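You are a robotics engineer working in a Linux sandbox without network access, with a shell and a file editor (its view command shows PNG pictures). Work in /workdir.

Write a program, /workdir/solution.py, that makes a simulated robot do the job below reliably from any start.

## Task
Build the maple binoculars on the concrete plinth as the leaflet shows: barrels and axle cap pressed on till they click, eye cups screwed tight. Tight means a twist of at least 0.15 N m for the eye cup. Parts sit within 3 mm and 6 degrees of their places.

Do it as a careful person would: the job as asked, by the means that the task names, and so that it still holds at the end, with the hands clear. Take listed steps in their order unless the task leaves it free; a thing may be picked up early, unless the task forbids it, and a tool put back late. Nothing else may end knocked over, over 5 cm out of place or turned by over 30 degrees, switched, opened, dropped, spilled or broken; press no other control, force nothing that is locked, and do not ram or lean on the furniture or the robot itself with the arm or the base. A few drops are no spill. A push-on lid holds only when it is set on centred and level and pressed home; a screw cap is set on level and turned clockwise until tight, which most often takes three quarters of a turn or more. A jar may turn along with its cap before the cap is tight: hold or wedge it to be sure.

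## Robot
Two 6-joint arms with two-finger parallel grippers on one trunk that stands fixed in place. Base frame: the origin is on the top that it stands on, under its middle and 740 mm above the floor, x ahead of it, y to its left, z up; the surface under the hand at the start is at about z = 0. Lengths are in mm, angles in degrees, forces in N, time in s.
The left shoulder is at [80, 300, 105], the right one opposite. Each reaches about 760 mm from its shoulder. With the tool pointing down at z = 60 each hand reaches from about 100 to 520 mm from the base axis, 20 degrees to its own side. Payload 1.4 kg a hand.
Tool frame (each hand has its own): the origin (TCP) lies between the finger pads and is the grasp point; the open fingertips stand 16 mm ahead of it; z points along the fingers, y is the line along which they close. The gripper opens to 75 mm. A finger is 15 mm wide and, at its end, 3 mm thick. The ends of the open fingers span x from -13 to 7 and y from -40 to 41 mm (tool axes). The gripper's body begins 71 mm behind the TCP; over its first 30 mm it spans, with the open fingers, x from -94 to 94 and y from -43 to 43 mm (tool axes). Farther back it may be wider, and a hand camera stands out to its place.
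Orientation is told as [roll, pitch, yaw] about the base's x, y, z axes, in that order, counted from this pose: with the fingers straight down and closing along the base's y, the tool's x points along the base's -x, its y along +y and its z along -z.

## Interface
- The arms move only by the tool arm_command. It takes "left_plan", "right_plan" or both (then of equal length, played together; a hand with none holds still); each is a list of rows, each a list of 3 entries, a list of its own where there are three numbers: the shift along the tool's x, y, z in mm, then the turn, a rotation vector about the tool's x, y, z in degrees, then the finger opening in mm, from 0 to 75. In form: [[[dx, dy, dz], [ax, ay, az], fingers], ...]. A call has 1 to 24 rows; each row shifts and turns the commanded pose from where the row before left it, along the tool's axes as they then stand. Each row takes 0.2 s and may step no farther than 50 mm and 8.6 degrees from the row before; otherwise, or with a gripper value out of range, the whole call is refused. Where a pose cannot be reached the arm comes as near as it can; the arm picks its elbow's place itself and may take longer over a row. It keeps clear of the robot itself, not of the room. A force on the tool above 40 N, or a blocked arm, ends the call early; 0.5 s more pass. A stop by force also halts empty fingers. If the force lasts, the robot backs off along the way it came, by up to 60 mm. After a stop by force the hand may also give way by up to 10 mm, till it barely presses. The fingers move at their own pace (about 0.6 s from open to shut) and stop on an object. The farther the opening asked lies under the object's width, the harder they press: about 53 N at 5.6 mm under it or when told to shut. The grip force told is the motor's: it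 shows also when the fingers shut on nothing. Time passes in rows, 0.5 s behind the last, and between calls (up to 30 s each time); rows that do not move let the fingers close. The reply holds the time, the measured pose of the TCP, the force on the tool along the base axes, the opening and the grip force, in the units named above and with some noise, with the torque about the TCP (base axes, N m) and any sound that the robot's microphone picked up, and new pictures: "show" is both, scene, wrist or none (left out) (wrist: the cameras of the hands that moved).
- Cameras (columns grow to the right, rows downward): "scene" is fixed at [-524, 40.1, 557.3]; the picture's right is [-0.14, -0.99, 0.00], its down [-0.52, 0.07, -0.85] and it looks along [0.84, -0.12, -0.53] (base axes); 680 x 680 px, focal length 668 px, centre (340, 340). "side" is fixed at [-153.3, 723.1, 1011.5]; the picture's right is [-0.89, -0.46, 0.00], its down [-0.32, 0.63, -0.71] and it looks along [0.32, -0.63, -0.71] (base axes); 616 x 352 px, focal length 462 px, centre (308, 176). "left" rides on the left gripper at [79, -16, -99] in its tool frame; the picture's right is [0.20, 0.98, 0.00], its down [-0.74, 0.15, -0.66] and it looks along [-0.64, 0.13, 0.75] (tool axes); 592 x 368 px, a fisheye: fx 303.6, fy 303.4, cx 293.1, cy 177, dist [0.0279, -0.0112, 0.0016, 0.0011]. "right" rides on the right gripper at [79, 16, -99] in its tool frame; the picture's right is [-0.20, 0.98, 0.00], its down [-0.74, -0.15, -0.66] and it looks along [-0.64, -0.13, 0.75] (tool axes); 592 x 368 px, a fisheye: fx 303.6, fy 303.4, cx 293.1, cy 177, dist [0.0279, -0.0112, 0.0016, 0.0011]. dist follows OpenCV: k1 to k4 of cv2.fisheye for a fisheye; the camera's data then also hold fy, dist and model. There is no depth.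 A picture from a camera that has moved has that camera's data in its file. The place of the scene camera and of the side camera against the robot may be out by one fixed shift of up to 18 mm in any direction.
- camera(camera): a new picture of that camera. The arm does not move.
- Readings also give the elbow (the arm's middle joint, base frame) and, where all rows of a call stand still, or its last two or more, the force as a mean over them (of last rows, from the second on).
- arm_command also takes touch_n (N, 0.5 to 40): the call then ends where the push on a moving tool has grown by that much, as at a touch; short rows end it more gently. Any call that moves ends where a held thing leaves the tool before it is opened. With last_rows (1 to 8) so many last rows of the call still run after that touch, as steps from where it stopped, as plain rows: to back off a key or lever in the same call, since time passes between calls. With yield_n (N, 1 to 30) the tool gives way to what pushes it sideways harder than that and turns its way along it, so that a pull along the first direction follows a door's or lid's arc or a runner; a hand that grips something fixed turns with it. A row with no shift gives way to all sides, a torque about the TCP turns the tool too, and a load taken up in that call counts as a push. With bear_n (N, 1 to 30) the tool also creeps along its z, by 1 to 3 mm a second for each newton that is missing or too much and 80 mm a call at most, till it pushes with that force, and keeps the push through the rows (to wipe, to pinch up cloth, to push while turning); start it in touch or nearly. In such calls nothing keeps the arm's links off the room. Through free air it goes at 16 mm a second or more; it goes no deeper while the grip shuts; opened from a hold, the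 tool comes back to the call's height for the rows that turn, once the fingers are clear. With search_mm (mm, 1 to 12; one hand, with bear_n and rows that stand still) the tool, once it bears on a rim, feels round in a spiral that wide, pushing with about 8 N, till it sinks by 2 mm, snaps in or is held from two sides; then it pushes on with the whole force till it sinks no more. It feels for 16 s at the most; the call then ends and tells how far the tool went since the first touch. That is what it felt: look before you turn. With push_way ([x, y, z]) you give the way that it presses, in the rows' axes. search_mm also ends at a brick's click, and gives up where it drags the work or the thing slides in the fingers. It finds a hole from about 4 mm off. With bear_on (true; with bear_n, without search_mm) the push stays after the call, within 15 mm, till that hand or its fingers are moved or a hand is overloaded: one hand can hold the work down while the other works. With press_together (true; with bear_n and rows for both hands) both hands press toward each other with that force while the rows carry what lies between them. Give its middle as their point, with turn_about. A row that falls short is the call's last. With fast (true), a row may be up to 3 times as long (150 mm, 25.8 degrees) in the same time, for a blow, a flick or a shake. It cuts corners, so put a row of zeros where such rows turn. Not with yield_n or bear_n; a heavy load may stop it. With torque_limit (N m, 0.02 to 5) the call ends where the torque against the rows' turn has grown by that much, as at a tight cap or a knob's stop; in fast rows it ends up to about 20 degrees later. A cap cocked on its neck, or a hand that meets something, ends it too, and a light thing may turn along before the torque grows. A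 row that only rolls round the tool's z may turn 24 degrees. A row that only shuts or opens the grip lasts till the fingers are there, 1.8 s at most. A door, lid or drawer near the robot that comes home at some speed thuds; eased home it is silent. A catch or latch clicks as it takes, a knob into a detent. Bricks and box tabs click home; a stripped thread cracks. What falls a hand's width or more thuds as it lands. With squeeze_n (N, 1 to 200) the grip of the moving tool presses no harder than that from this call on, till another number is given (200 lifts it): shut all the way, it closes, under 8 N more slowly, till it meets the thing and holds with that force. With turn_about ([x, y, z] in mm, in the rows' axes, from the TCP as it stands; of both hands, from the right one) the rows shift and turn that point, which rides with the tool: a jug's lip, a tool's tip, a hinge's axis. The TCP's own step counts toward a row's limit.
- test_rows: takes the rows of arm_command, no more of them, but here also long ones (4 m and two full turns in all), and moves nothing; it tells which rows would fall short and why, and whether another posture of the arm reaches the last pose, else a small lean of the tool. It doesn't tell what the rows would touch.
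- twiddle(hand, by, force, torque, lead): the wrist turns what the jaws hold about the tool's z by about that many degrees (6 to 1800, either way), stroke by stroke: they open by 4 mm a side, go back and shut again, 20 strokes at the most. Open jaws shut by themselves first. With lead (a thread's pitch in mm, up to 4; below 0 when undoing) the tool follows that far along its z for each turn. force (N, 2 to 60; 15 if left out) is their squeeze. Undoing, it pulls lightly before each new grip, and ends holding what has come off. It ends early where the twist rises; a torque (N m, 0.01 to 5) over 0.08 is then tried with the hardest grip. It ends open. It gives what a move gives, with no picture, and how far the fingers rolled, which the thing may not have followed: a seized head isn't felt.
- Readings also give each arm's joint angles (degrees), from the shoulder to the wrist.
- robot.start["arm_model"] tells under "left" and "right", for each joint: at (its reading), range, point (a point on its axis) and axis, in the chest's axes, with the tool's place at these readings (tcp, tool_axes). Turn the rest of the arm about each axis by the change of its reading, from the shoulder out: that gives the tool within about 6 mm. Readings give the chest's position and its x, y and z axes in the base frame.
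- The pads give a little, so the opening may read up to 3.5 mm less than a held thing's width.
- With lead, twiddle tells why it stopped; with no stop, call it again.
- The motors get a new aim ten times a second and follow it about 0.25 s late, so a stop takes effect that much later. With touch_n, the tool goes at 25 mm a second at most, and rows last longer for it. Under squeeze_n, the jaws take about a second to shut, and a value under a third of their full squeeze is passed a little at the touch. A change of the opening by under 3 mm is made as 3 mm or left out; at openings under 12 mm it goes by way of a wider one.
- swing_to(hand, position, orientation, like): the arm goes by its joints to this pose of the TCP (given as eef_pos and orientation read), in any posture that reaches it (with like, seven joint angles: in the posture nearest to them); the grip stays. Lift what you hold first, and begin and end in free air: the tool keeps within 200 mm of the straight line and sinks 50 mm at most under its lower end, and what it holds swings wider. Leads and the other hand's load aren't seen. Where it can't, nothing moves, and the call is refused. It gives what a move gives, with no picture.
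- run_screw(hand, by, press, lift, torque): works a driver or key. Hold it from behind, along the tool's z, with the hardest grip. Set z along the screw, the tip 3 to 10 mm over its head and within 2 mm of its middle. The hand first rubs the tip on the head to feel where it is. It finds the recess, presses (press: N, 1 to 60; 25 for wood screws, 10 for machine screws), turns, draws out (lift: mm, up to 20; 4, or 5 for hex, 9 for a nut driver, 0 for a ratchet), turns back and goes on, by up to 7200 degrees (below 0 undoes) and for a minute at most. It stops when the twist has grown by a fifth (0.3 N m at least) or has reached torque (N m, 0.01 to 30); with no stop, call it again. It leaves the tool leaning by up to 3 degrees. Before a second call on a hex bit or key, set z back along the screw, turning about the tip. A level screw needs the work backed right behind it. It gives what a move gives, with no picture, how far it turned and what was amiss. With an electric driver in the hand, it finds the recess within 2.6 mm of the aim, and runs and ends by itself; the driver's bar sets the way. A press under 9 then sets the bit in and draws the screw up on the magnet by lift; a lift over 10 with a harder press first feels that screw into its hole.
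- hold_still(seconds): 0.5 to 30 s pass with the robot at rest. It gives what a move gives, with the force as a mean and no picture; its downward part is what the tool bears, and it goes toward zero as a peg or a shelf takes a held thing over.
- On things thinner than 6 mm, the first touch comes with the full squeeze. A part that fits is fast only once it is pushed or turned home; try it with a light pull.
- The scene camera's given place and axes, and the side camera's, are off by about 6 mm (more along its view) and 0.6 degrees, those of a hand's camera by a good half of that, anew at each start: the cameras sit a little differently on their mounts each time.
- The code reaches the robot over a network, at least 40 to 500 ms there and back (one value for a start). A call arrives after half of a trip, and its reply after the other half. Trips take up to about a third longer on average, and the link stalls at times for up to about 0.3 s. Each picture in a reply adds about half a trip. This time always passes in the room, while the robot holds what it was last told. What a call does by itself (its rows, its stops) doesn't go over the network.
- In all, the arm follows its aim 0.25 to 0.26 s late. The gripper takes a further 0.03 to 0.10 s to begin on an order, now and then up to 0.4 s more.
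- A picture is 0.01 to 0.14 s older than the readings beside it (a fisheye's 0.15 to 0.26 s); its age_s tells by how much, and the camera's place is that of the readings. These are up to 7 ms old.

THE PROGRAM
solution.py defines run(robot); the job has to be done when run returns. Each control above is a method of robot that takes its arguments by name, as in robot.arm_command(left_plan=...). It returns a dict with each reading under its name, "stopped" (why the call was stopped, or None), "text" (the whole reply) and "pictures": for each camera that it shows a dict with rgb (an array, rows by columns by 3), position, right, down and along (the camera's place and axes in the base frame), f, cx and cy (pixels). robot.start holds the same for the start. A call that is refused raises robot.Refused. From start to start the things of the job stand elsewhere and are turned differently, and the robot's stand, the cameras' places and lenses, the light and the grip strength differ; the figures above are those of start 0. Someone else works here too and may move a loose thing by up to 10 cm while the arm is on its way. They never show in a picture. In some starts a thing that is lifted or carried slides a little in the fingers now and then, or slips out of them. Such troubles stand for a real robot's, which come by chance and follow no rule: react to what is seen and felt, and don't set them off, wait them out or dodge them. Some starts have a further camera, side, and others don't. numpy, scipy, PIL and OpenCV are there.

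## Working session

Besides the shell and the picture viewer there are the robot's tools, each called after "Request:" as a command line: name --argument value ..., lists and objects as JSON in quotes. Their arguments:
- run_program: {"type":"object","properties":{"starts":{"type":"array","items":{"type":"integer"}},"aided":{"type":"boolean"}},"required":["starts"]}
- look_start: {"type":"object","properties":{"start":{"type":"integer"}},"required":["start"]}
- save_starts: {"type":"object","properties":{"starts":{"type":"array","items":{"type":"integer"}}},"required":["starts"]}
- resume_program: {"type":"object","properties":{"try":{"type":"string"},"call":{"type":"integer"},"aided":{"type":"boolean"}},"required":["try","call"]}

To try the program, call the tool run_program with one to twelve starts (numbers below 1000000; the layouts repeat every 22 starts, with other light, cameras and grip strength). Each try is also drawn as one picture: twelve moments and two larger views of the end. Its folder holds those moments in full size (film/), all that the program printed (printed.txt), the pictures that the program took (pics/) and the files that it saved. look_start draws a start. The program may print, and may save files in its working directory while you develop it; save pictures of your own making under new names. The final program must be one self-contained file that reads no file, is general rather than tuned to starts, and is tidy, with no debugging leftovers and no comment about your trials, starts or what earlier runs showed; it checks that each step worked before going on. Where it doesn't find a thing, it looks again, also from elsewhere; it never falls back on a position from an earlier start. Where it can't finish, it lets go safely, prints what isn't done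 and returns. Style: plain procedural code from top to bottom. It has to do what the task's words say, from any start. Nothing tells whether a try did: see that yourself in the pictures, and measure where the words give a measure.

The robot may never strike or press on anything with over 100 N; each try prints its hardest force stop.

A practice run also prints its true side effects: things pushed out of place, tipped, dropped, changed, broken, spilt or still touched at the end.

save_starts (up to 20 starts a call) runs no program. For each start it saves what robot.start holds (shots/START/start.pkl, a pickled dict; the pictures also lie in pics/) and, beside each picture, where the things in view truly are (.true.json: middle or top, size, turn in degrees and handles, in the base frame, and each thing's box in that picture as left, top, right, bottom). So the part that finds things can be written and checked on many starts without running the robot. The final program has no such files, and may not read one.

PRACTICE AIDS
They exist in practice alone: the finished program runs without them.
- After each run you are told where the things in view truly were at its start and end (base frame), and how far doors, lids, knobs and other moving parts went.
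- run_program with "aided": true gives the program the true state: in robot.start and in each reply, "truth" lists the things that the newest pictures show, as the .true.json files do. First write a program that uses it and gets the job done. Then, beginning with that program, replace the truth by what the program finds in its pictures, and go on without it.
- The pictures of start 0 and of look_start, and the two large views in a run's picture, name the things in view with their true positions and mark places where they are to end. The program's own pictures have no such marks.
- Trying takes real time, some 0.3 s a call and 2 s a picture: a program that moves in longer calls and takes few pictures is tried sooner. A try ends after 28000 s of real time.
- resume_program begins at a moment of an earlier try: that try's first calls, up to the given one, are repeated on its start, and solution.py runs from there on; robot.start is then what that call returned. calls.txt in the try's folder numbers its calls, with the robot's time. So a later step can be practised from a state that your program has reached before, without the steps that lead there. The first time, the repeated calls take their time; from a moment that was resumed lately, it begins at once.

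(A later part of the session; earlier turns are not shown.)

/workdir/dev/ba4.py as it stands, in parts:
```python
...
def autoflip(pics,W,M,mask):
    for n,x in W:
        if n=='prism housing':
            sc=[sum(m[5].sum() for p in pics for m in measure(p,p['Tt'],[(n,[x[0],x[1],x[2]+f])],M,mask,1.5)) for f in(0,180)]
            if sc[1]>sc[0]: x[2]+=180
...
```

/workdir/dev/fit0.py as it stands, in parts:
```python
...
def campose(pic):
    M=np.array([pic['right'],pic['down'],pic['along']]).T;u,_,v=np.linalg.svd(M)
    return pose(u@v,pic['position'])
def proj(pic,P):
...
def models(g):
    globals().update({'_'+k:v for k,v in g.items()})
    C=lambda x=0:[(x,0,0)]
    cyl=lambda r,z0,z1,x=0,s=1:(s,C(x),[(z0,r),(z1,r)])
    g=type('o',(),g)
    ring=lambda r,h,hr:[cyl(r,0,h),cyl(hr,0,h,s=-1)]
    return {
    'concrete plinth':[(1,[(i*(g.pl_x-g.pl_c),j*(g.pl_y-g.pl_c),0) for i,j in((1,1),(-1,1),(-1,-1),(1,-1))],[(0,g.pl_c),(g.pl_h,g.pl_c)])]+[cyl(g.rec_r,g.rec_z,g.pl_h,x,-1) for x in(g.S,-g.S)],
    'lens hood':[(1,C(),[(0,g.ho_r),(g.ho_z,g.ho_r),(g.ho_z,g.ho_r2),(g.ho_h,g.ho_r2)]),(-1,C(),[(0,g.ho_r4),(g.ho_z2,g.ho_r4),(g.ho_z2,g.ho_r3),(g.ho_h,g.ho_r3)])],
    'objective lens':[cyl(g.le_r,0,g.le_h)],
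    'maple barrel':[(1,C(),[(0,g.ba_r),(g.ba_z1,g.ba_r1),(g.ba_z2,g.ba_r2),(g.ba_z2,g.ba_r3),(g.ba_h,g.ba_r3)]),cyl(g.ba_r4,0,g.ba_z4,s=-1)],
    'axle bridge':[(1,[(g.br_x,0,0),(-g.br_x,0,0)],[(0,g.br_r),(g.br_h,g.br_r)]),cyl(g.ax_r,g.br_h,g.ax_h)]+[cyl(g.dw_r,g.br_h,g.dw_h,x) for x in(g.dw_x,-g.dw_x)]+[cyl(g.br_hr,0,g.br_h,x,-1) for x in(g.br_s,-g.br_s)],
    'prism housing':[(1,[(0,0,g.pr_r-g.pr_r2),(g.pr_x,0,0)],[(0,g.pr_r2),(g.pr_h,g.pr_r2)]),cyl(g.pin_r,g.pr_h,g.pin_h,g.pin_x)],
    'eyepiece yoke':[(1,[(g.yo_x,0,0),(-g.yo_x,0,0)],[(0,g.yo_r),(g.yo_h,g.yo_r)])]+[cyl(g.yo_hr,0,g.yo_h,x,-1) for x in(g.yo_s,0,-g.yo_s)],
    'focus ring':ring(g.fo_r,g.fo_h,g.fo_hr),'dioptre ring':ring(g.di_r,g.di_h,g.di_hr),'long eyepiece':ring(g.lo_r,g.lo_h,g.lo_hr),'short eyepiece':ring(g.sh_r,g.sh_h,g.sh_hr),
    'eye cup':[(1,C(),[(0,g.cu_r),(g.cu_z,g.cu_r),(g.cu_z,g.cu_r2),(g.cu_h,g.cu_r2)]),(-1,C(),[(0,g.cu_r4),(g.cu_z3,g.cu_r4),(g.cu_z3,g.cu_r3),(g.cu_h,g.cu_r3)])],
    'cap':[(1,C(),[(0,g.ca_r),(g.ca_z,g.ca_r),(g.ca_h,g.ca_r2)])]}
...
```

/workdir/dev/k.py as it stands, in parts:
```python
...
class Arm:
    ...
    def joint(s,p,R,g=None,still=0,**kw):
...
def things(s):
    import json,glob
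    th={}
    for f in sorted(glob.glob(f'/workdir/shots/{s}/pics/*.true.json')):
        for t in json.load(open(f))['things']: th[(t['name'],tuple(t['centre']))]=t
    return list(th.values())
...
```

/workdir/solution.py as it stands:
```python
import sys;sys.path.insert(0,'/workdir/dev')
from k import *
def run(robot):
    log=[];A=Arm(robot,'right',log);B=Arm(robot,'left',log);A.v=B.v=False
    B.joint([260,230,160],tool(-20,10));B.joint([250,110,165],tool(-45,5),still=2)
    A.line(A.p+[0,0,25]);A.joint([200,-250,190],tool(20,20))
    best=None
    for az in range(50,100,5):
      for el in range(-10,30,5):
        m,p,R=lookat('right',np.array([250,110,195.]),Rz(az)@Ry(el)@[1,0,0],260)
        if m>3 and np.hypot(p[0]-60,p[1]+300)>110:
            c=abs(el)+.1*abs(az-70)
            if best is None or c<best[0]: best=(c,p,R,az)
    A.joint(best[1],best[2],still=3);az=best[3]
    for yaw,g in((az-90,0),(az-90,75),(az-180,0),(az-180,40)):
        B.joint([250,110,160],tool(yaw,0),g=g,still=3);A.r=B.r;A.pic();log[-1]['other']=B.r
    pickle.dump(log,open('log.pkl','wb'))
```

View /workdir/v/a.png

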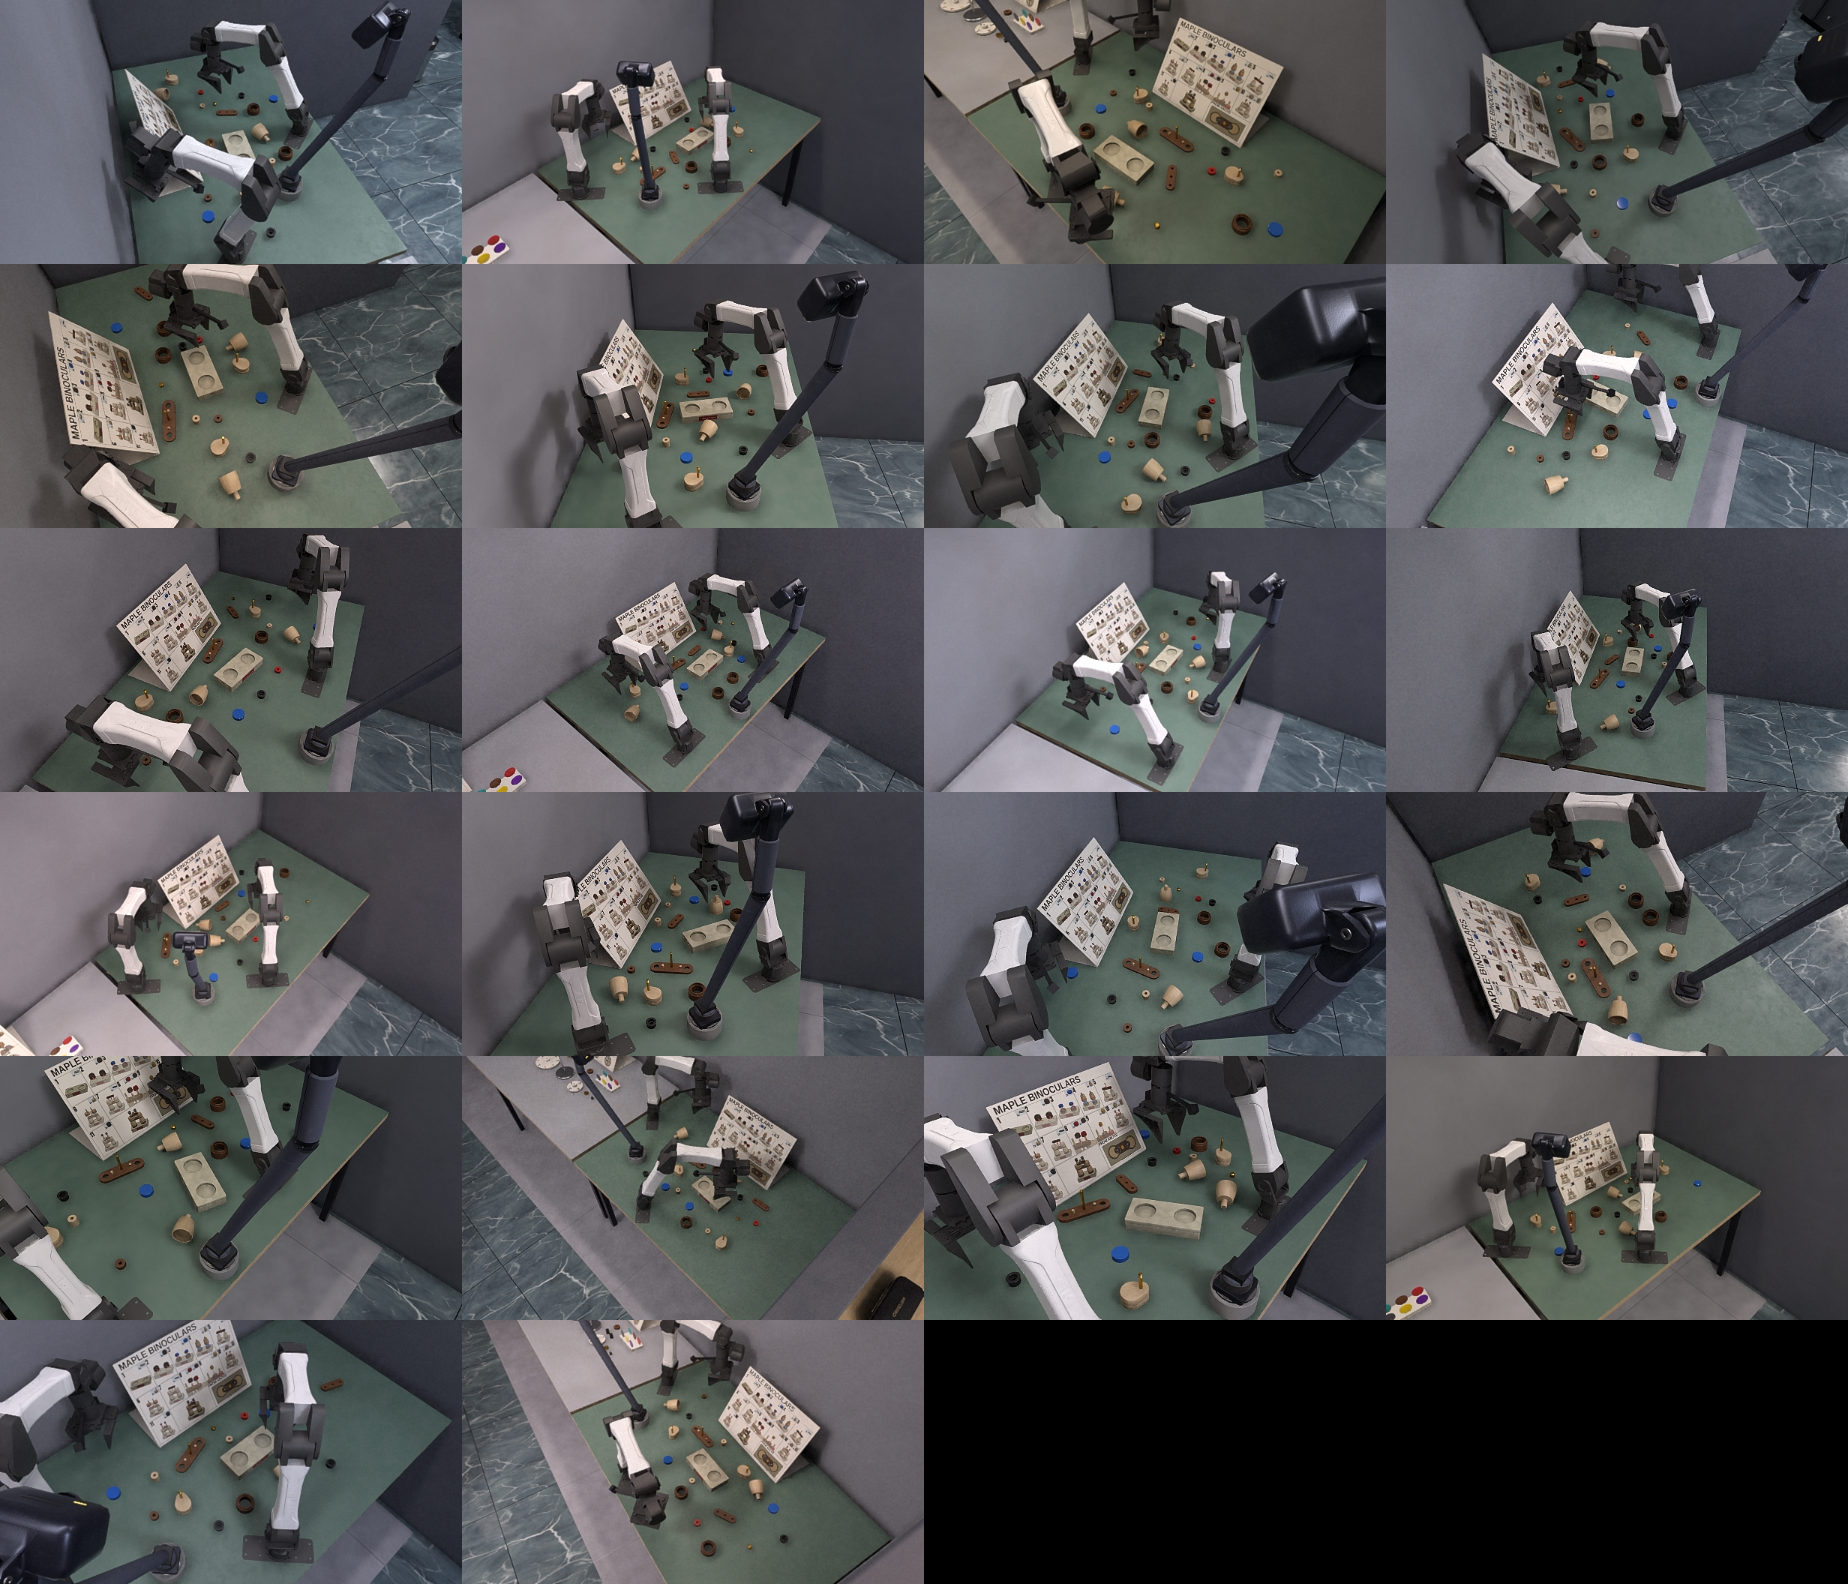

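```bash
cd /workdir; cat > src/1_base.py <<'E'
"""Builds the maple binoculars on the concrete plinth, as the leaflet shows.

The hand cameras find the parts by colour and outline. Every picture is matched
against edge models of the parts, and one Kalman filter keeps both the parts'
poses and the errors of the arms' readings. Each part is then gripped, measured
in the hand, lined up over its place, put on, and checked.

Lengths are in mm, angles in degrees, forces in N. A pose is a 4 x 4 matrix.
"""
import itertools
from types import SimpleNamespace as Record

import cv2
import numpy as np
from numpy.linalg import inv, norm
from scipy.linalg import block_diag
from scipy.spatial import ConvexHull

DEG = np.pi / 180
UP = np.array([0.0, 0.0, 1.0])
job = Record()  # all that is known about the robot and the table; filled by begin()


class Trouble(Exception):
    """A step has not worked."""


# ---------------------------------------------------------------- poses

def rotation(vector):
    return cv2.Rodrigues(np.array(vector, float) * DEG)[0]


def rotvec(matrix):
    return cv2.Rodrigues(np.ascontiguousarray(matrix[:3, :3]))[0].ravel() / DEG


def shift(x=0.0, y=0.0, z=0.0):
    pose = np.eye(4)
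    pose[:3, 3] = x, y, z
    return pose


def turn(axis, angle):
    """The pose, or array of poses, turned about axis 0, 1 or 2."""
    angle = np.asarray(angle, float) * DEG
    i, j = (axis + 1) % 3, (axis + 2) % 3
    pose = np.zeros(angle.shape + (4, 4))
    pose[..., axis, axis] = pose[..., 3, 3] = 1
    pose[..., i, i] = pose[..., j, j] = np.cos(angle)
    pose[..., j, i] = np.sin(angle)
    pose[..., i, j] = -np.sin(angle)
    return pose


def apply(pose, points):
    return points @ np.swapaxes(pose[..., :3, :3], -1, -2) + (
        pose[:3, 3] if pose.ndim == 2 else pose[..., None, :3, 3])


def nudge(pose, step):
    """The pose shifted by step[:3] and turned about its own origin by step[3:]."""
    moved = pose.copy()
    moved[:3, 3] += step[:3]
    moved[:3, :3] = rotation(step[3:]) @ pose[:3, :3]
    return moved


def gap(start, end):
    """The step that nudges start into end."""
    return np.r_[end[:3, 3] - start[:3, 3], rotvec(end[:3, :3] @ start[:3, :3].T)]


def lever(offset):
    """Maps a step of a body to the step of its point at this offset."""
    matrix = np.eye(6)
    matrix[:3, 3:] = np.cross(np.eye(3), offset).T * DEG
    return matrix


def unit(vectors):
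    return vectors / (norm(vectors, axis=-1, keepdims=True) + 1e-12)


def wrap(angle, period=360):
    return (angle + period / 2) % period - period / 2


def heading(vector):
    return np.arctan2(vector[1], vector[0]) / DEG


def slant(pose):
    """The angle between the pose's z and the vertical."""
    return np.arccos(np.clip(pose[2, 2], -1, 1)) / DEG


def grid(*axes):
    return np.stack(np.meshgrid(*axes, indexing="ij"), -1).reshape(-1, len(axes)).astype(float)


# ---------------------------------------------------------------- the shapes of the parts

AROUND = turn(2, np.arange(1, 360, 2))[:, :2, 0]


def solid(z0, z1, r0, r1=None, x=(0, 0), y=0, narrow=0.0, holes=()):
    """A layer of a part: all within a radius of a flat core, less round holes (x, radius).

    The radius goes from r0 at the bottom to r1 at the top, and loses narrow per mm of x.
    """
    return Record(z0=z0, z1=z1, r0=r0, r1=r0 if r1 is None else r1, x0=x[0], x1=x[1], y=y,
                  narrow=narrow, holes=holes)


def side_distance(layer, points):
    x, y, z = points[..., 0], np.abs(points[..., 1]), points[..., 2]
    core = np.minimum(np.maximum(x - 1.08 * layer.narrow * y, layer.x0), layer.x1)
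    radius = layer.r0 - layer.narrow * (core - layer.x0)
    if layer.r1 != layer.r0:
        radius = radius + np.interp(z, [layer.z0, layer.z1], [0, layer.r1 - layer.r0])
    return np.hypot(x - core, np.maximum(y - layer.y, 0)) - radius


def distance_to(layers, points):
    """The signed distance of points from a shape whose holes are filled."""
    nearest = np.full(points.shape[:-1], np.inf)
    for layer in layers:
        side = side_distance(layer, points)
        level = np.maximum(layer.z0 - points[..., 2], points[..., 2] - layer.z1)
        both = np.hypot(np.maximum(side, 0), np.maximum(level, 0))
        nearest = np.minimum(nearest, both + np.minimum(np.maximum(side, level), 0))
    return nearest


def filled(layers, points):
    result = np.zeros(len(points), bool)
    for layer in layers:
        inside = (side_distance(layer, points) < 0) & (points[:, 2] > layer.z0) & (points[:, 2] < layer.z1)
        for x, radius in layer.holes:
            inside &= np.hypot(points[:, 0] - x, points[:, 1]) > radius
        result |= inside
    return result


def outline(layer, radius):
    """The points of a layer's outline that face the directions AROUND."""
    x = np.where(AROUND[:, 0] > layer.narrow, layer.x1, layer.x0)
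    core = np.c_[x, np.sign(AROUND[:, 1]) * layer.y]
    return core + AROUND * (radius - layer.narrow * (x - layer.x0))[:, None]


def spread(loop, z, spacing):
    """Evenly spaced points on a closed line at height z, with their tangents."""
    loop = np.vstack([loop, loop[:1]])
    length = np.r_[0, np.cumsum(norm(np.diff(loop, axis=0), axis=1))]
    count = int(np.clip(length[-1] / spacing, 12, 110))
    at = (np.arange(count) + 0.5) * length[-1] / count
    before, after = (np.c_[np.interp(at + d, length, loop[:, 0]), np.interp(at + d, length, loop[:, 1]),
                           np.full(count, z)] for d in (-0.3, 0.3))
    return (before + after) / 2, unit(after - before) * length[-1] / count


def rims(layers):
    """Points on the sharp edges of a shape, and tangents as long as the points' spacing."""
    points, tangents = [], []
    for layer in layers:
        for z, radius in ((layer.z0, layer.r0), (layer.z1, layer.r1)):
            for loop in [outline(layer, radius)] + [AROUND * r + [x, 0] for x, r in layer.holes]:
                on, along = spread(loop, z, 2.5)
                out = np.cross(unit(along), UP)
                sharp = sum(filled(layers, on + 0.5 * a * out + 0.1 * b * UP).astype(int)
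                            for a in (-1, 1) for b in (-1, 1)) % 2 == 1
                points.append(on[sharp] + (0.5 * UP if z == 0 else 0))
                tangents.append(along[sharp])
    return np.vstack(points), np.vstack(tangents)


def shape(colour, layers, period=0, lying=None):
    """A kind of part. It looks alike every period degrees about its z (0: round).

    lying is its slant and the height of its origin when it rests on its side.
    """
    points, tangents = rims(layers)
    hulls = [np.vstack([np.c_[outline(layer, r)[::6], np.full(30, z)]
                        for z, r in ((layer.z0, layer.r0), (layer.z1, layer.r1))]) for layer in layers]
    skin = np.vstack(hulls)
    middle = (skin.min(0) + skin.max(0)) / 2
    return Record(colour=colour, layers=layers, period=period, lying=lying, rim=points, rim_along=tangents,
                  hulls=hulls, skin=skin, middle=middle, size=norm(skin - middle, axis=1).max(),
                  height=layers[-1].z1)


def ring(colour, radius, height):
    return shape(colour, [solid(0, height, radius, holes=[(0, 3.9)])], lying=(90, radius))


BARREL_X, PIN_X = 52, 32  # from the middle of the plinth to a barrel and to an eyepiece pin
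SHAPES = {
    "plinth": shape("concrete", [
        solid(0, 21.9, 5.2, x=(-90, 90), y=40),
        solid(21.9, 31.2, 5.2, x=(-90, 90), y=40, holes=[(-BARREL_X, 28.4), (BARREL_X, 28.4)])], period=180),
    "lens hood": shape("walnut", [
        solid(0, 24.4, 27.7, holes=[(0, 17.6)]), solid(24.4, 31.8, 23.2, holes=[(0, 21)])], lying=(90, 28)),
    "lens": shape("blue", [solid(0, 12.9, 20.4)], lying=(90, 20.5)),
    "barrel": shape("maple", [
        solid(0, 15.7, 27.6, 28.3, holes=[(0, 24.1)]), solid(15.7, 18.2, 28.3),
        solid(18.2, 52.5, 28.3, 21.4), solid(52.5, 74.5, 7.8)], lying=(100.6, 31.1)),
    "bridge": shape("walnut", [
        solid(0, 8.8, 20.9, x=(-BARREL_X, BARREL_X), holes=[(-BARREL_X, 8.1), (BARREL_X, 8.1)]),
        solid(8.8, 17.3, 3.9, x=(-30, -30)), solid(8.8, 17.3, 3.9, x=(30, 30)), solid(8.8, 72.1, 3.3)], period=180),
    "prism housing": shape("maple", [
        solid(0, 31.2, 23.8, x=(0, 19.7), narrow=0.37), solid(31.2, 77.4, 3.3, x=(20, 20))], period=360),
    "yoke": shape("walnut", [
        solid(0, 9.7, 14.9, x=(-PIN_X, PIN_X), holes=[(-PIN_X, 4), (0, 4), (PIN_X, 4)])], period=180),
    "focus ring": ring("walnut", 12.9, 11.9),
    "dioptre ring": ring("red", 12.9, 11.0),
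    "axle cap": shape("brass", [solid(0, 9.8, 8.0), solid(9.8, 13.9, 8.0, 4.7)], lying=(90, 8)),
    "long eyepiece": ring("maple", 12.0, 25.4),
    "short eyepiece": ring("maple", 12.0, 13.2),
    "eye cup": shape("black", [
        solid(0, 10.6, 12.8, holes=[(0, 4.3)]), solid(10.6, 14, 12.8, holes=[(0, 8.6)]),
        solid(14, 16.5, 15.2, holes=[(0, 8.6)])], lying=(80.5, 13)),
}
PAIRED = ("lens hood", "lens", "barrel", "prism housing", "eye cup")
E
cat > src/2_arm.py <<'E'


# ---------------------------------------------------------------- the arms

JOINT_AXES = (2, 1, 1, 1, 0, 2)
LINKS = [shift(), shift(20, 0, 105.1), shift(0, 0, 264), shift(-60, 0, 245.05), shift(0, 0, 74), shift()]
TOOL = shift(44, 0, 166.3)
DOWN = turn(1, 180)
LOWEST = np.array([-148, -88, 16, -88, -88, -118])
HIGHEST = np.array([148, 118, 175, 88, 88, 118])

# What lies between an arm's readings and its true pose: where its base stands, the joints' zeros, their
# give under load, their play, a rest that is new in each picture, and how the camera sits on its mount.
BASE, ZERO, FLEX, PLAY, JITTER, MOUNT = (slice(i, i + 6) for i in range(0, 36, 6))
ERROR_MEAN = np.array([0, 0, 0, 0, 0, 0,
                       0, 0, 0, 0, 0, 0,
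                       0, 0.05, 0, 0.57, 1.0, 0,
                       -0.17, -0.05, -0.04, -0.08, -0.12, -0.1,
                       0, 0, 0, 0, 0, 0,
                       0, 0, 0, 0, 0, 0], float)
ERROR_SPREAD = np.array([6, 6, 6, 0.5, 0.5, 0.01,
                         1, 1, 1.5, 2.5, 2.5, 2.5,
                         0.01, 0.06, 0.1, 0.3, 0.5, 0.01,
                         0.06, 0.06, 0.06, 0.08, 0.08, 0.08,
                         0.04, 0.04, 0.05, 0.1, 0.1, 0.1,
                         2, 2, 2, 0.35, 0.35, 0.35])


def chain(base, joints):
    """The poses of the six links and of the tool, for one posture or an array of them."""
    poses = []
    for j, (link, axis) in enumerate(zip(LINKS, JOINT_AXES)):
        base = base @ link @ turn(axis, joints[..., j])
        poses.append(base)
    return np.stack(poses + [base @ TOOL], -3)


def solve(base, tool):
    """The joint angles for a tool pose, or for an array of them; NaN where the arm is too short."""
    wrist = inv(base) @ tool @ inv(TOOL)
    x, y, z = (wrist[..., i, 3] for i in range(3))
    swivel = np.arctan2(y, x) / DEG
    hand = turn(2, -swivel) @ wrist
    pitch = np.arctan2(hand[..., 0, 2], hand[..., 2, 2]) % (2 * np.pi)
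    out = np.hypot(x, y) - 20 - 74 * np.sin(pitch)
    up = z - 105.1 - 74 * np.cos(pitch)
    upper, fore = 264, np.hypot(60, 245.05)
    cosine = (out ** 2 + up ** 2 - upper ** 2 - fore ** 2) / (2 * upper * fore)
    bend = np.arccos(np.where(np.abs(cosine) <= 1, cosine, np.nan))
    shoulder = np.arctan2(out, up) - np.arctan2(fore * np.sin(bend), upper + fore * cosine)
    elbow = bend + np.arctan2(60, 245.05)
    return np.stack([swivel * DEG, shoulder, elbow, pitch - shoulder - elbow,
                     np.arcsin(-np.clip(hand[..., 1, 2], -1, 1)),
                     np.arctan2(hand[..., 1, 0], hand[..., 1, 1])], -1) / DEG


def joint_axes(poses):
    return np.stack([poses[..., j, :3, axis] for j, axis in enumerate(JOINT_AXES)], -2)


def jacobian(poses, point):
    """How a point on the hand shifts and turns for a degree of each joint."""
    axes = joint_axes(poses)
    return np.vstack([np.cross(axes, point - poses[:6, :3, 3]).T * DEG, axes.T])


def loads(joints):
    """The torque of the arm's weight on each joint, in N m."""
    poses = chain(np.eye(4), joints)
    at = poses[..., :6, :3, 3]
    hand = (poses[..., 5, :, :] @ [8, 0, 70, 1])[..., None, :3]
    centres = np.concatenate([(at[..., :4, :] + at[..., 1:5, :]) / 2, at[..., 4:5, :], hand], -2)
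    weights = 9.81 * np.array([0, 1.2, 1.0, 0.4, 0.4, 0.6])[:, None]
    carried = np.triu(np.ones((6, 6)))
    moments = carried @ (centres * weights) - at * (carried @ weights)
    return (np.cross(moments, -UP) * joint_axes(poses)).sum(-1) / 1000


def true_base(arm):
    return nudge(arm.base, arm.error[BASE])


def joint_error(arm, joints, lean):
    return arm.error[ZERO] + arm.error[FLEX] * loads(joints) + arm.error[PLAY] * lean + arm.error[JITTER]


def posture(arm):
    """The joint angles as they truly stand."""
    return arm.read + joint_error(arm, arm.read, arm.lean)


def tool_pose(arm, joints=None):
    return chain(true_base(arm), posture(arm) if joints is None else joints)[..., 6, :, :]


def mount(arm):
    return nudge(arm.mount, arm.error[MOUNT])


def slack(arm, joints):
    """How far the postures are from the nearest joint limit."""
    read = joints - arm.error[ZERO]
    return np.nan_to_num(np.minimum(read - LOWEST, HIGHEST - read).min(-1), nan=-99)


def pointing(yaw, tilt):
    """The tool with level closing line, its fingers leaning by tilt towards the heading yaw."""
    return turn(2, yaw) @ turn(1, -np.asarray(tilt)) @ DOWN


# ---------------------------------------------------------------- the shape of the hand

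# Cuts through a finger: z, x of its back, and its inner and outer face counted from the half opening.
FINGER = np.array([(16, -5.5, 0, 2.7), (-10.8, -29, 1.2, 7.6), (-33, -48, 2.1, 16.7), (-58, -80, 3, 27)])
FINGER_FRONT = 7


def convex(corners):
    return Record(corners=corners, faces=np.unique(ConvexHull(corners).equations.round(4), axis=0))


def finger_piece(cuts, side):
    return convex(np.vstack([grid([back, FINGER_FRONT], [side * inner, side * outer], [z])
                             for z, back, inner, outer in cuts]))


FINGER_PIECES = [(side, finger_piece(cuts, side)) for side in (-1, 1) for cuts in (FINGER[:2], FINGER[1:])]
HAND_PIECES = FINGER_PIECES + [(0, convex(grid([-94, 14], [-68, 68], [-100, -54])))]
E
cat > src/3_see.py <<'E'


# ---------------------------------------------------------------- pictures

# Log red/green and log blue/green, counted from those of the table top.
COLOURS = {"table": (0, 0), "grey": (0.16, 0.12), "concrete": (0.2, -0.04), "maple": (0.31, -0.13),
           "walnut": (0.52, -0.21), "red": (1.1, 0.02), "blue": (-0.45, 0.6), "brass": (0.42, -0.8)}
COLOUR_INDEX = {name: i for i, name in enumerate(list(COLOURS) + ["black"])}


def picture_pose(picture):
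    left, _, right = np.linalg.svd(np.array([picture["right"], picture["down"], picture["along"]]).T)
    pose = shift(*picture["position"])
    pose[:3, :3] = left @ right
    return pose


def colour_map(rgb, camera):
    """Names each pixel's colour. The table top is the reference, which takes out the camera's cast."""
    light = np.log(cv2.GaussianBlur(rgb.astype(np.float32), (0, 0), 1.0) + 6)
    red, blue, green = light[..., 0] - light[..., 1], light[..., 2] - light[..., 1], light[..., 1]
    table = (red < -0.07) & (red > -0.35) & (blue < 0.03) & (blue > -0.3) & (green > 3.8)
    if table.mean() > 0.1 or camera not in job.table_colour:
        job.table_colour[camera] = [np.median(c[table]) if table.any() else usual
                                    for c, usual in ((red, -0.15), (blue, -0.09), (green, 4.6))]
    red, blue, green = (c - own for c, own in zip((red, blue, green), job.table_colour[camera]))
    names = np.argmin([(red - a) ** 2 + (blue - b) ** 2 for a, b in COLOURS.values()], 0).astype(np.uint8)
    names[(names <= COLOUR_INDEX["concrete"]) & (names > 0) & (green < -0.35)] = COLOUR_INDEX["black"]
    names[(names == 0) & (green < -1.1)] = COLOUR_INDEX["black"]
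    return names


def new_view(picture, camera):
    rgb = np.asarray(picture["rgb"])
    view = Record(focal=np.array([picture["f"], picture.get("fy", picture["f"])]),
                  centre=np.array([picture["cx"], picture["cy"]]), dist=picture.get("dist"),
                  limit=np.array(rgb.shape[1::-1]) - 1, pose=picture_pose(picture), arm=job.arms.get(camera),
                  tone=cv2.GaussianBlur(np.sqrt(rgb.astype(np.float32) + 6), (0, 0), 0.5),
                  colours=colour_map(rgb, camera), hand=np.zeros(rgb.shape[:2], np.uint8), seen={})
    if view.arm:
        view.read = solve(view.arm.base, view.pose @ inv(view.arm.mount))
        view.lean, view.width = view.arm.lean, view.arm.width
        for side, piece in HAND_PIECES:
            corners = apply(inv(mount(view.arm)) @ shift(y=side * view.width / 2), piece.corners)
            between = np.linspace(corners[:, None], corners[None], 7).reshape(-1, 3)
            paint(view.hand, project(view, between[between[:, 2] > 1]))
        view.hand = cv2.dilate(view.hand, np.ones((7, 7)))
    return view


def fisheye_gain(view, angle):
    return 1 + np.polyval(list(view.dist)[::-1] + [0], angle ** 2)


def project(view, points):
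    """The pixels of points that are given in the camera's axes."""
    if view.dist is None:
        scale = 1 / np.maximum(points[..., 2], 1)
    else:
        off = np.hypot(points[..., 0], points[..., 1]) + 1e-9
        angle = np.arctan2(off, points[..., 2])
        scale = angle * fisheye_gain(view, np.minimum(angle, 1.5)) / off
    return points[..., :2] * scale[..., None] * view.focal + view.centre


def on_level(view, pixels, z):
    """Where the pixels' rays meet the height z; far away for rays that do not go down."""
    flat = (np.asarray(pixels, float) - view.centre) / view.focal
    off = norm(flat, axis=-1, keepdims=True)
    angle = np.arctan(off)
    if view.dist is not None:
        for _ in range(5):
            angle = off / fisheye_gain(view, angle)
    ray = np.concatenate([unit(flat) * np.sin(angle), np.cos(angle)], -1) @ view.pose[:3, :3].T
    return view.pose[:3, 3] + ray * np.abs(view.pose[2, 3] - z) / np.maximum(-ray[..., 2:], 0.01)


def within(view, pixels, border=0):
    return ((pixels >= border) & (pixels <= view.limit - border)).all(-1)


def sample(image, pixels):
    x, y = (np.clip(pixels[..., i] + 0.5, 0, image.shape[1 - i] - 1).astype(int) for i in (0, 1))
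    return image[y, x]


def paint(mask, pixels):
    cv2.fillConvexPoly(mask, cv2.convexHull(np.round(pixels * 8).astype(np.int32)), 1, shift=3)


def silhouette(view, hulls, pose):
    """The mask of a shape at this pose in the camera's axes."""
    mask = np.zeros_like(view.hand)
    for hull in hulls:
        paint(mask, project(view, apply(pose, hull)))
    return mask


# ---------------------------------------------------------------- what a picture should show

def place_camera(view):
    """Updates the view's pose, and how that pose depends on the arm's errors."""
    arm = view.arm
    poses = chain(true_base(arm), view.read + joint_error(arm, view.read, view.lean))
    view.pose = poses[6] @ mount(arm)
    joints = jacobian(poses, view.pose[:3, 3])
    view.by_error = np.hstack([lever(view.pose[:3, 3] - true_base(arm)[:3, 3]), joints, joints * loads(view.read),
                               joints * view.lean, joints, block_diag(poses[6, :3, :3], poses[6, :3, :3])])


def world_pose(part):
    """A held part's pose is kept in the axes of that hand's camera."""
    return tool_pose(part.holder) @ mount(part.holder) @ part.pose if part.holder else part.pose


def seen_pose(view, part):
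    return part.pose if part.holder is view.arm else inv(view.pose) @ world_pose(part)


def seen_by_state(view, part):
    """How the part's pose in the camera's axes depends on the filter's state."""
    matrix = np.zeros((6, len(job.doubt)))
    if part.holder:
        matrix[:, part.slot] = np.eye(6)
    else:
        axes = block_diag(view.pose[:3, :3].T, view.pose[:3, :3].T)
        matrix[:, part.slot] = axes
        matrix[:, view.arm.slot] = -axes @ lever(part.pose[:3, 3] - view.pose[:3, 3]) @ view.by_error
    return matrix


def edges(form, eye):
    """The rims of a shape and the lines where its sides turn away from the eye."""
    points, tangents = [form.rim], [form.rim_along]
    for layer in form.layers:
        foot, rise, grow = outline(layer, layer.r0), layer.z1 - layer.z0, layer.r1 - layer.r0
        facing = ((eye[:2] - foot) * AROUND).sum(1) > grow / rise * (eye[2] - layer.z0)
        count = int(rise / 2)
        for i in np.flatnonzero(facing != np.roll(facing, 1)):
            along = np.r_[AROUND[i] * grow, rise] / count
            points.append(np.r_[foot[i], layer.z0] + (np.arange(count)[:, None] + 0.5) * along)
            tangents.append(np.tile(along, (count, 1)))
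    return np.vstack(points), np.vstack(tangents)


def behind_layers(layers, points, eye, margin):
    """Which points the layers, grown by the margin, hide from the eye."""
    way = eye - points
    way[np.abs(way) < 1e-6] = 1e-6
    start = 0.5 / norm(way, axis=1)
    flat = (way[:, :2] ** 2).sum(1)
    hidden = np.zeros(len(points), bool)
    for layer in layers:
        ends = (np.array([[layer.z0 + 0.1], [layer.z1 - 0.1]]) - points[:, 2]) / way[:, 2]
        enter, leave = np.maximum(ends.min(0), start), np.minimum(ends.max(0), 1)
        closest = [((x - points[:, 0]) * way[:, 0] - points[:, 1] * way[:, 1]) / flat for x in {layer.x0, layer.x1}]
        steps = np.minimum(np.maximum([enter, leave, -points[:, 1] / way[:, 1]] + closest, enter), leave)
        on = points + steps[..., None] * way
        blocked = (enter < leave) & (side_distance(layer, on).min(0) < margin)
        for x, radius in layer.holes:
            blocked &= np.hypot(on[:2, :, 0] - x, on[:2, :, 1]).max(0) > radius - margin
        hidden |= blocked
    return hidden


def behind_hand(arm, width, points):
    """Which points, given in the camera's axes, the hand hides."""
    hidden = np.zeros(len(points), bool)
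    for side, piece in HAND_PIECES:
        camera = shift(y=-side * width / 2) @ mount(arm)
        room = 1.0 - piece.faces[:, 3] - piece.faces[:, :3] @ camera[:3, 3]
        rate = points @ camera[:3, :3].T @ piece.faces[:, :3].T + 1e-9
        enter = np.where(rate < 0, room / rate, 0).max(1)
        hidden |= enter < np.where(rate > 0, room / rate, 1).min(1).clip(max=1)
    return hidden


def visible_edges(view, part, pose):
    eye = inv(pose)[:3, 3]
    points, tangents = edges(part.form, eye)
    seen = apply(pose, points)
    keep = within(view, project(view, seen), 4)
    keep[keep] = ~behind_layers(part.form.layers, points[keep], eye, -0.15)
    keep[keep] = ~behind_hand(view.arm, view.width, seen[keep])
    middle = apply(pose, part.form.middle)
    for other in job.parts + job.fixtures:
        if other is part or not keep.any():
            continue
        other_pose = seen_pose(view, other)
        centre = apply(other_pose, other.form.middle)
        along = np.clip(centre @ middle / (middle @ middle), 0, 1)
        if norm(centre - along * middle) < other.form.size + part.form.size:
            back = inv(other_pose)
            keep[keep] = ~behind_layers(other.form.layers, apply(back, seen[keep]), back[:3, 3], 0.5)
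    return points[keep], tangents[keep]


# ---------------------------------------------------------------- matching edges

def crossing(view, pose, points, tangents):
    """For edge points: pixel, direction across the edge, length in pixels, and pixels across per step of the pose."""
    seen, along = apply(pose, points), tangents @ pose[:3, :3].T
    normal = unit(np.cross(seen, along))
    pixels, across, ahead = project(view, np.stack([seen, seen + 0.1 * normal, seen + 0.1 * along]))
    rate = 10 * norm(across - pixels, axis=1)[:, None]
    by_step = rate * np.c_[normal, np.cross(seen - pose[:3, 3], normal) * DEG]
    return pixels, unit(across - pixels), 10 * norm(ahead - pixels, axis=1), by_step


def contrast(tone, pixels, across):
    """How strongly brightness and colour change across the edge at these pixels (points x samples x 2)."""
    along = across[:, None, ::-1] * [1, -1]
    change = 0
    for aside, sign in itertools.product((-0.7, 0.7), (-0.5, 0.5)):
        at = (pixels + aside * along + sign * across[:, None]).astype(np.float32)
        change = change + sign * cv2.remap(tone, at, None, cv2.INTER_LINEAR, borderMode=cv2.BORDER_REPLICATE)
    grey = change.mean(-1, keepdims=True)
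    return np.sqrt(grey[..., 0] ** 2 + 2 * ((change - grey) ** 2).sum(-1))


def nearest_edge(view, pixels, across, reach):
    """How far across each point the likeliest edge lies, and how strong it is."""
    offsets = np.arange(-reach - 0.5, reach + 0.51, 0.5)
    strength = contrast(view.tone, pixels[:, None] + across[:, None] * offsets[:, None], across)
    left, here, right = strength[:, :-2], strength[:, 1:-1], strength[:, 2:]
    peaks = here * (here >= left) * (here > right)
    best = (np.arange(len(pixels)), (peaks * np.exp(-(offsets[1:-1] / reach) ** 2)).argmax(1))
    fine = 0.25 * (left - right)[best] / np.minimum((left - 2 * here + right)[best], -1e-6)
    return offsets[1:-1][best[1]] + np.clip(fine, -0.25, 0.25), peaks[best]


def best_shift(view, pixels, across, doubt, reach):
    """The shift in the picture that lays the edge points best on edges."""
    some = slice(None, None, len(pixels) // 100 + 1)
    shifts = grid(*[np.linspace(-reach, reach, int(min(2 * reach + 1, 51)))] * 2)
    unlikely = ((shifts @ inv(doubt + np.eye(2))) * shifts).sum(1)
    shifts, unlikely = shifts[unlikely < 14], unlikely[unlikely < 14]
    strength = contrast(view.tone, pixels[some, None] + shifts, across[some])
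    return shifts[(np.minimum(strength, 0.45).mean(0) * (1 - 0.015 * unlikely)).argmax()]


def match(view, part, pose, doubt, farthest=45):
    """Fits the part's edges to the picture, from a pose in the camera's axes that has this covariance.

    Gives the step from that pose, the picture's evidence as information and pull, and the share of edges found.
    """
    points, tangents = visible_edges(view, part, pose)
    if len(points) < 12:
        return None
    pixels, across, length, by_step = crossing(view, pose, points, tangents)
    if length.sum() < 30:
        return None
    step, reaches = np.zeros(6), (2.5, 1.5, 1.5)
    loose = np.sqrt(((by_step @ doubt) * by_step).sum(1).max())
    if loose > 1.0:
        middle = apply(pose, points.mean(0))
        moves = (project(view, middle + np.eye(3)) - project(view, middle)).T @ lever(middle - pose[:3, 3])[:3]
        spread_px = moves @ doubt @ moves.T
        found = best_shift(view, pixels, across, spread_px, min(3 * loose, farthest))
        step, reaches = doubt @ moves.T @ inv(spread_px + 0.3 * np.eye(2)) @ found, (4, 3, 2.5, 2, 1.5, 1.5)
    for reach in reaches:
        pixels, across, length, by_step = crossing(view, nudge(pose, step), points, tangents)
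        offset, strength = nearest_edge(view, pixels, across, reach)
        weight = np.minimum(length / 3, 1) * np.clip((strength - 0.12) / 0.5, 0, 1) / 0.4 ** 2
        wanted, miss = offset + by_step @ step, offset
        for scale in (reach / 2, reach / 3, reach / 4):
            weighed = by_step.T * weight / (1 + (miss / scale) ** 2)
            information, pull = weighed @ by_step, weighed @ wanted
            step = np.linalg.solve(np.eye(6) + doubt @ information, doubt @ pull)
            miss = wanted - by_step @ step
    good = (np.abs(miss) < 0.7) & (strength > 0.2)
    return Record(step=step, pose=nudge(pose, step), information=information, pull=pull,
                  share=length[good].sum() / length.sum(), length=length[good].sum())


def colour_share(view, part, pose, colour):
    """The share of the part's open surface that shows this colour."""
    mask = cv2.erode(silhouette(view, part.form.hulls[:1], pose), np.ones((3, 3))) > view.hand
    return np.mean(view.colours[mask] == COLOUR_INDEX[colour]) if mask.sum() > 15 else np.nan


# ---------------------------------------------------------------- the filter

def correct(by_state, information, pull):
    """One Kalman update of the arms' errors and the parts' poses."""
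    shared = job.doubt @ by_state.T
    gain = shared @ inv(np.eye(len(pull)) + information @ by_state @ shared)
    change = gain @ pull
    job.doubt -= gain @ information @ shared.T
    job.doubt = (job.doubt + job.doubt.T) / 2
    for arm in job.arms.values():
        arm.error = arm.error + change[arm.slot]
    for part in job.parts:
        part.pose = nudge(part.pose, change[part.slot])


def set_doubt(slot, spreads):
    job.doubt[slot, :] = job.doubt[:, slot] = 0
    job.doubt[slot, slot] = np.diag(np.square(spreads))


def add_doubt(part, spreads):
    job.doubt[part.slot, part.slot] += np.diag(np.square(spreads))


def use_fit(view, part, fit):
    """Enters a fit into the filter, allowing for the bias that blur gives to the edges of small things."""
    ray = apply(fit.pose, part.form.middle)
    pixel = norm(ray) / view.focal[0]
    bias = block_diag(np.eye(3) * (0.05 + 0.2 * pixel) ** 2 + np.outer(ray, ray) * (0.15 * pixel / part.form.size) ** 2,
                      np.eye(3) * (0.3 * pixel / part.form.size / DEG) ** 2)
    damping = inv(np.eye(6) + fit.information @ bias)
    correct(seen_by_state(view, part), damping @ fit.information, damping @ fit.pull)
    place_camera(view)
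    view.seen[part.number] = fit
    part.sightings += 1


def try_part(view, part, farthest=45):
    by_state = seen_by_state(view, part)
    return match(view, part, seen_pose(view, part), by_state @ job.doubt @ by_state.T, farthest)


def in_picture(view, part):
    middle = apply(seen_pose(view, part), part.form.middle)
    return norm(middle) < 40 * part.form.size and within(view, project(view, middle), -300 * part.form.size / norm(middle))


def absorb(view):
    """Matches the known parts in a hand's picture, the plainest first."""
    arm = view.arm
    arm.error[JITTER] = 0
    set_doubt(slice(arm.slot.start + JITTER.start, arm.slot.start + JITTER.stop), ERROR_SPREAD[JITTER])
    place_camera(view)
    view.seen = {}
    parts = [part for part in job.parts if part.holder in (None, arm) and in_picture(view, part)]
    for part in sorted(parts, key=lambda part: norm(seen_pose(view, part)[:3, 3]) / part.form.size):
        fit = try_part(view, part)
        if fit and fit.share > 0.5 and not colour_share(view, part, fit.pose, "table") > 0.6:
            use_fit(view, part, fit)
E
cat > build.py <<'E'
#!/usr/bin/env python3
# usage: build.py [devtail.py]  -> solution.py (and dev/sol.py without the tail)
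import glob,sys
src=''.join(open(f).read() for f in sorted(glob.glob('/workdir/src/[0-9]*.py')))
open('/workdir/dev/sol.py','w').write(src)
if len(sys.argv)>1:
    if sys.argv[1]=='final': open('/workdir/solution.py','w').write(src)
    else: open('/workdir/solution.py','w').write(src+''.join('\n\n'+open(f).read() for f in sys.argv[1:]))
print(len(src.split('\n')),'lines')
E
chmod +x build.py; ./build.py; cd dev; time python3 -c "
import sol
for k,s in sol.SHAPES.items(): print(k,len(s.rim),s.size.round(1))"
```

```text
694 lines
plinth 504 104.9
lens hood 446 31.9
lens 102 21.4
barrel 280 46.4
bridge 372 81.3
prism housing 158 49.0
yoke 248 47.1
focus ring 88 14.2
dioptre ring 88 14.0
axle cap 32 10.6
long eyepiece 84 17.5
short eyepiece 84 13.7
eye cup 206 17.3
real	0m0.379s
user	0m0.479s
sys	0m0.049s
```

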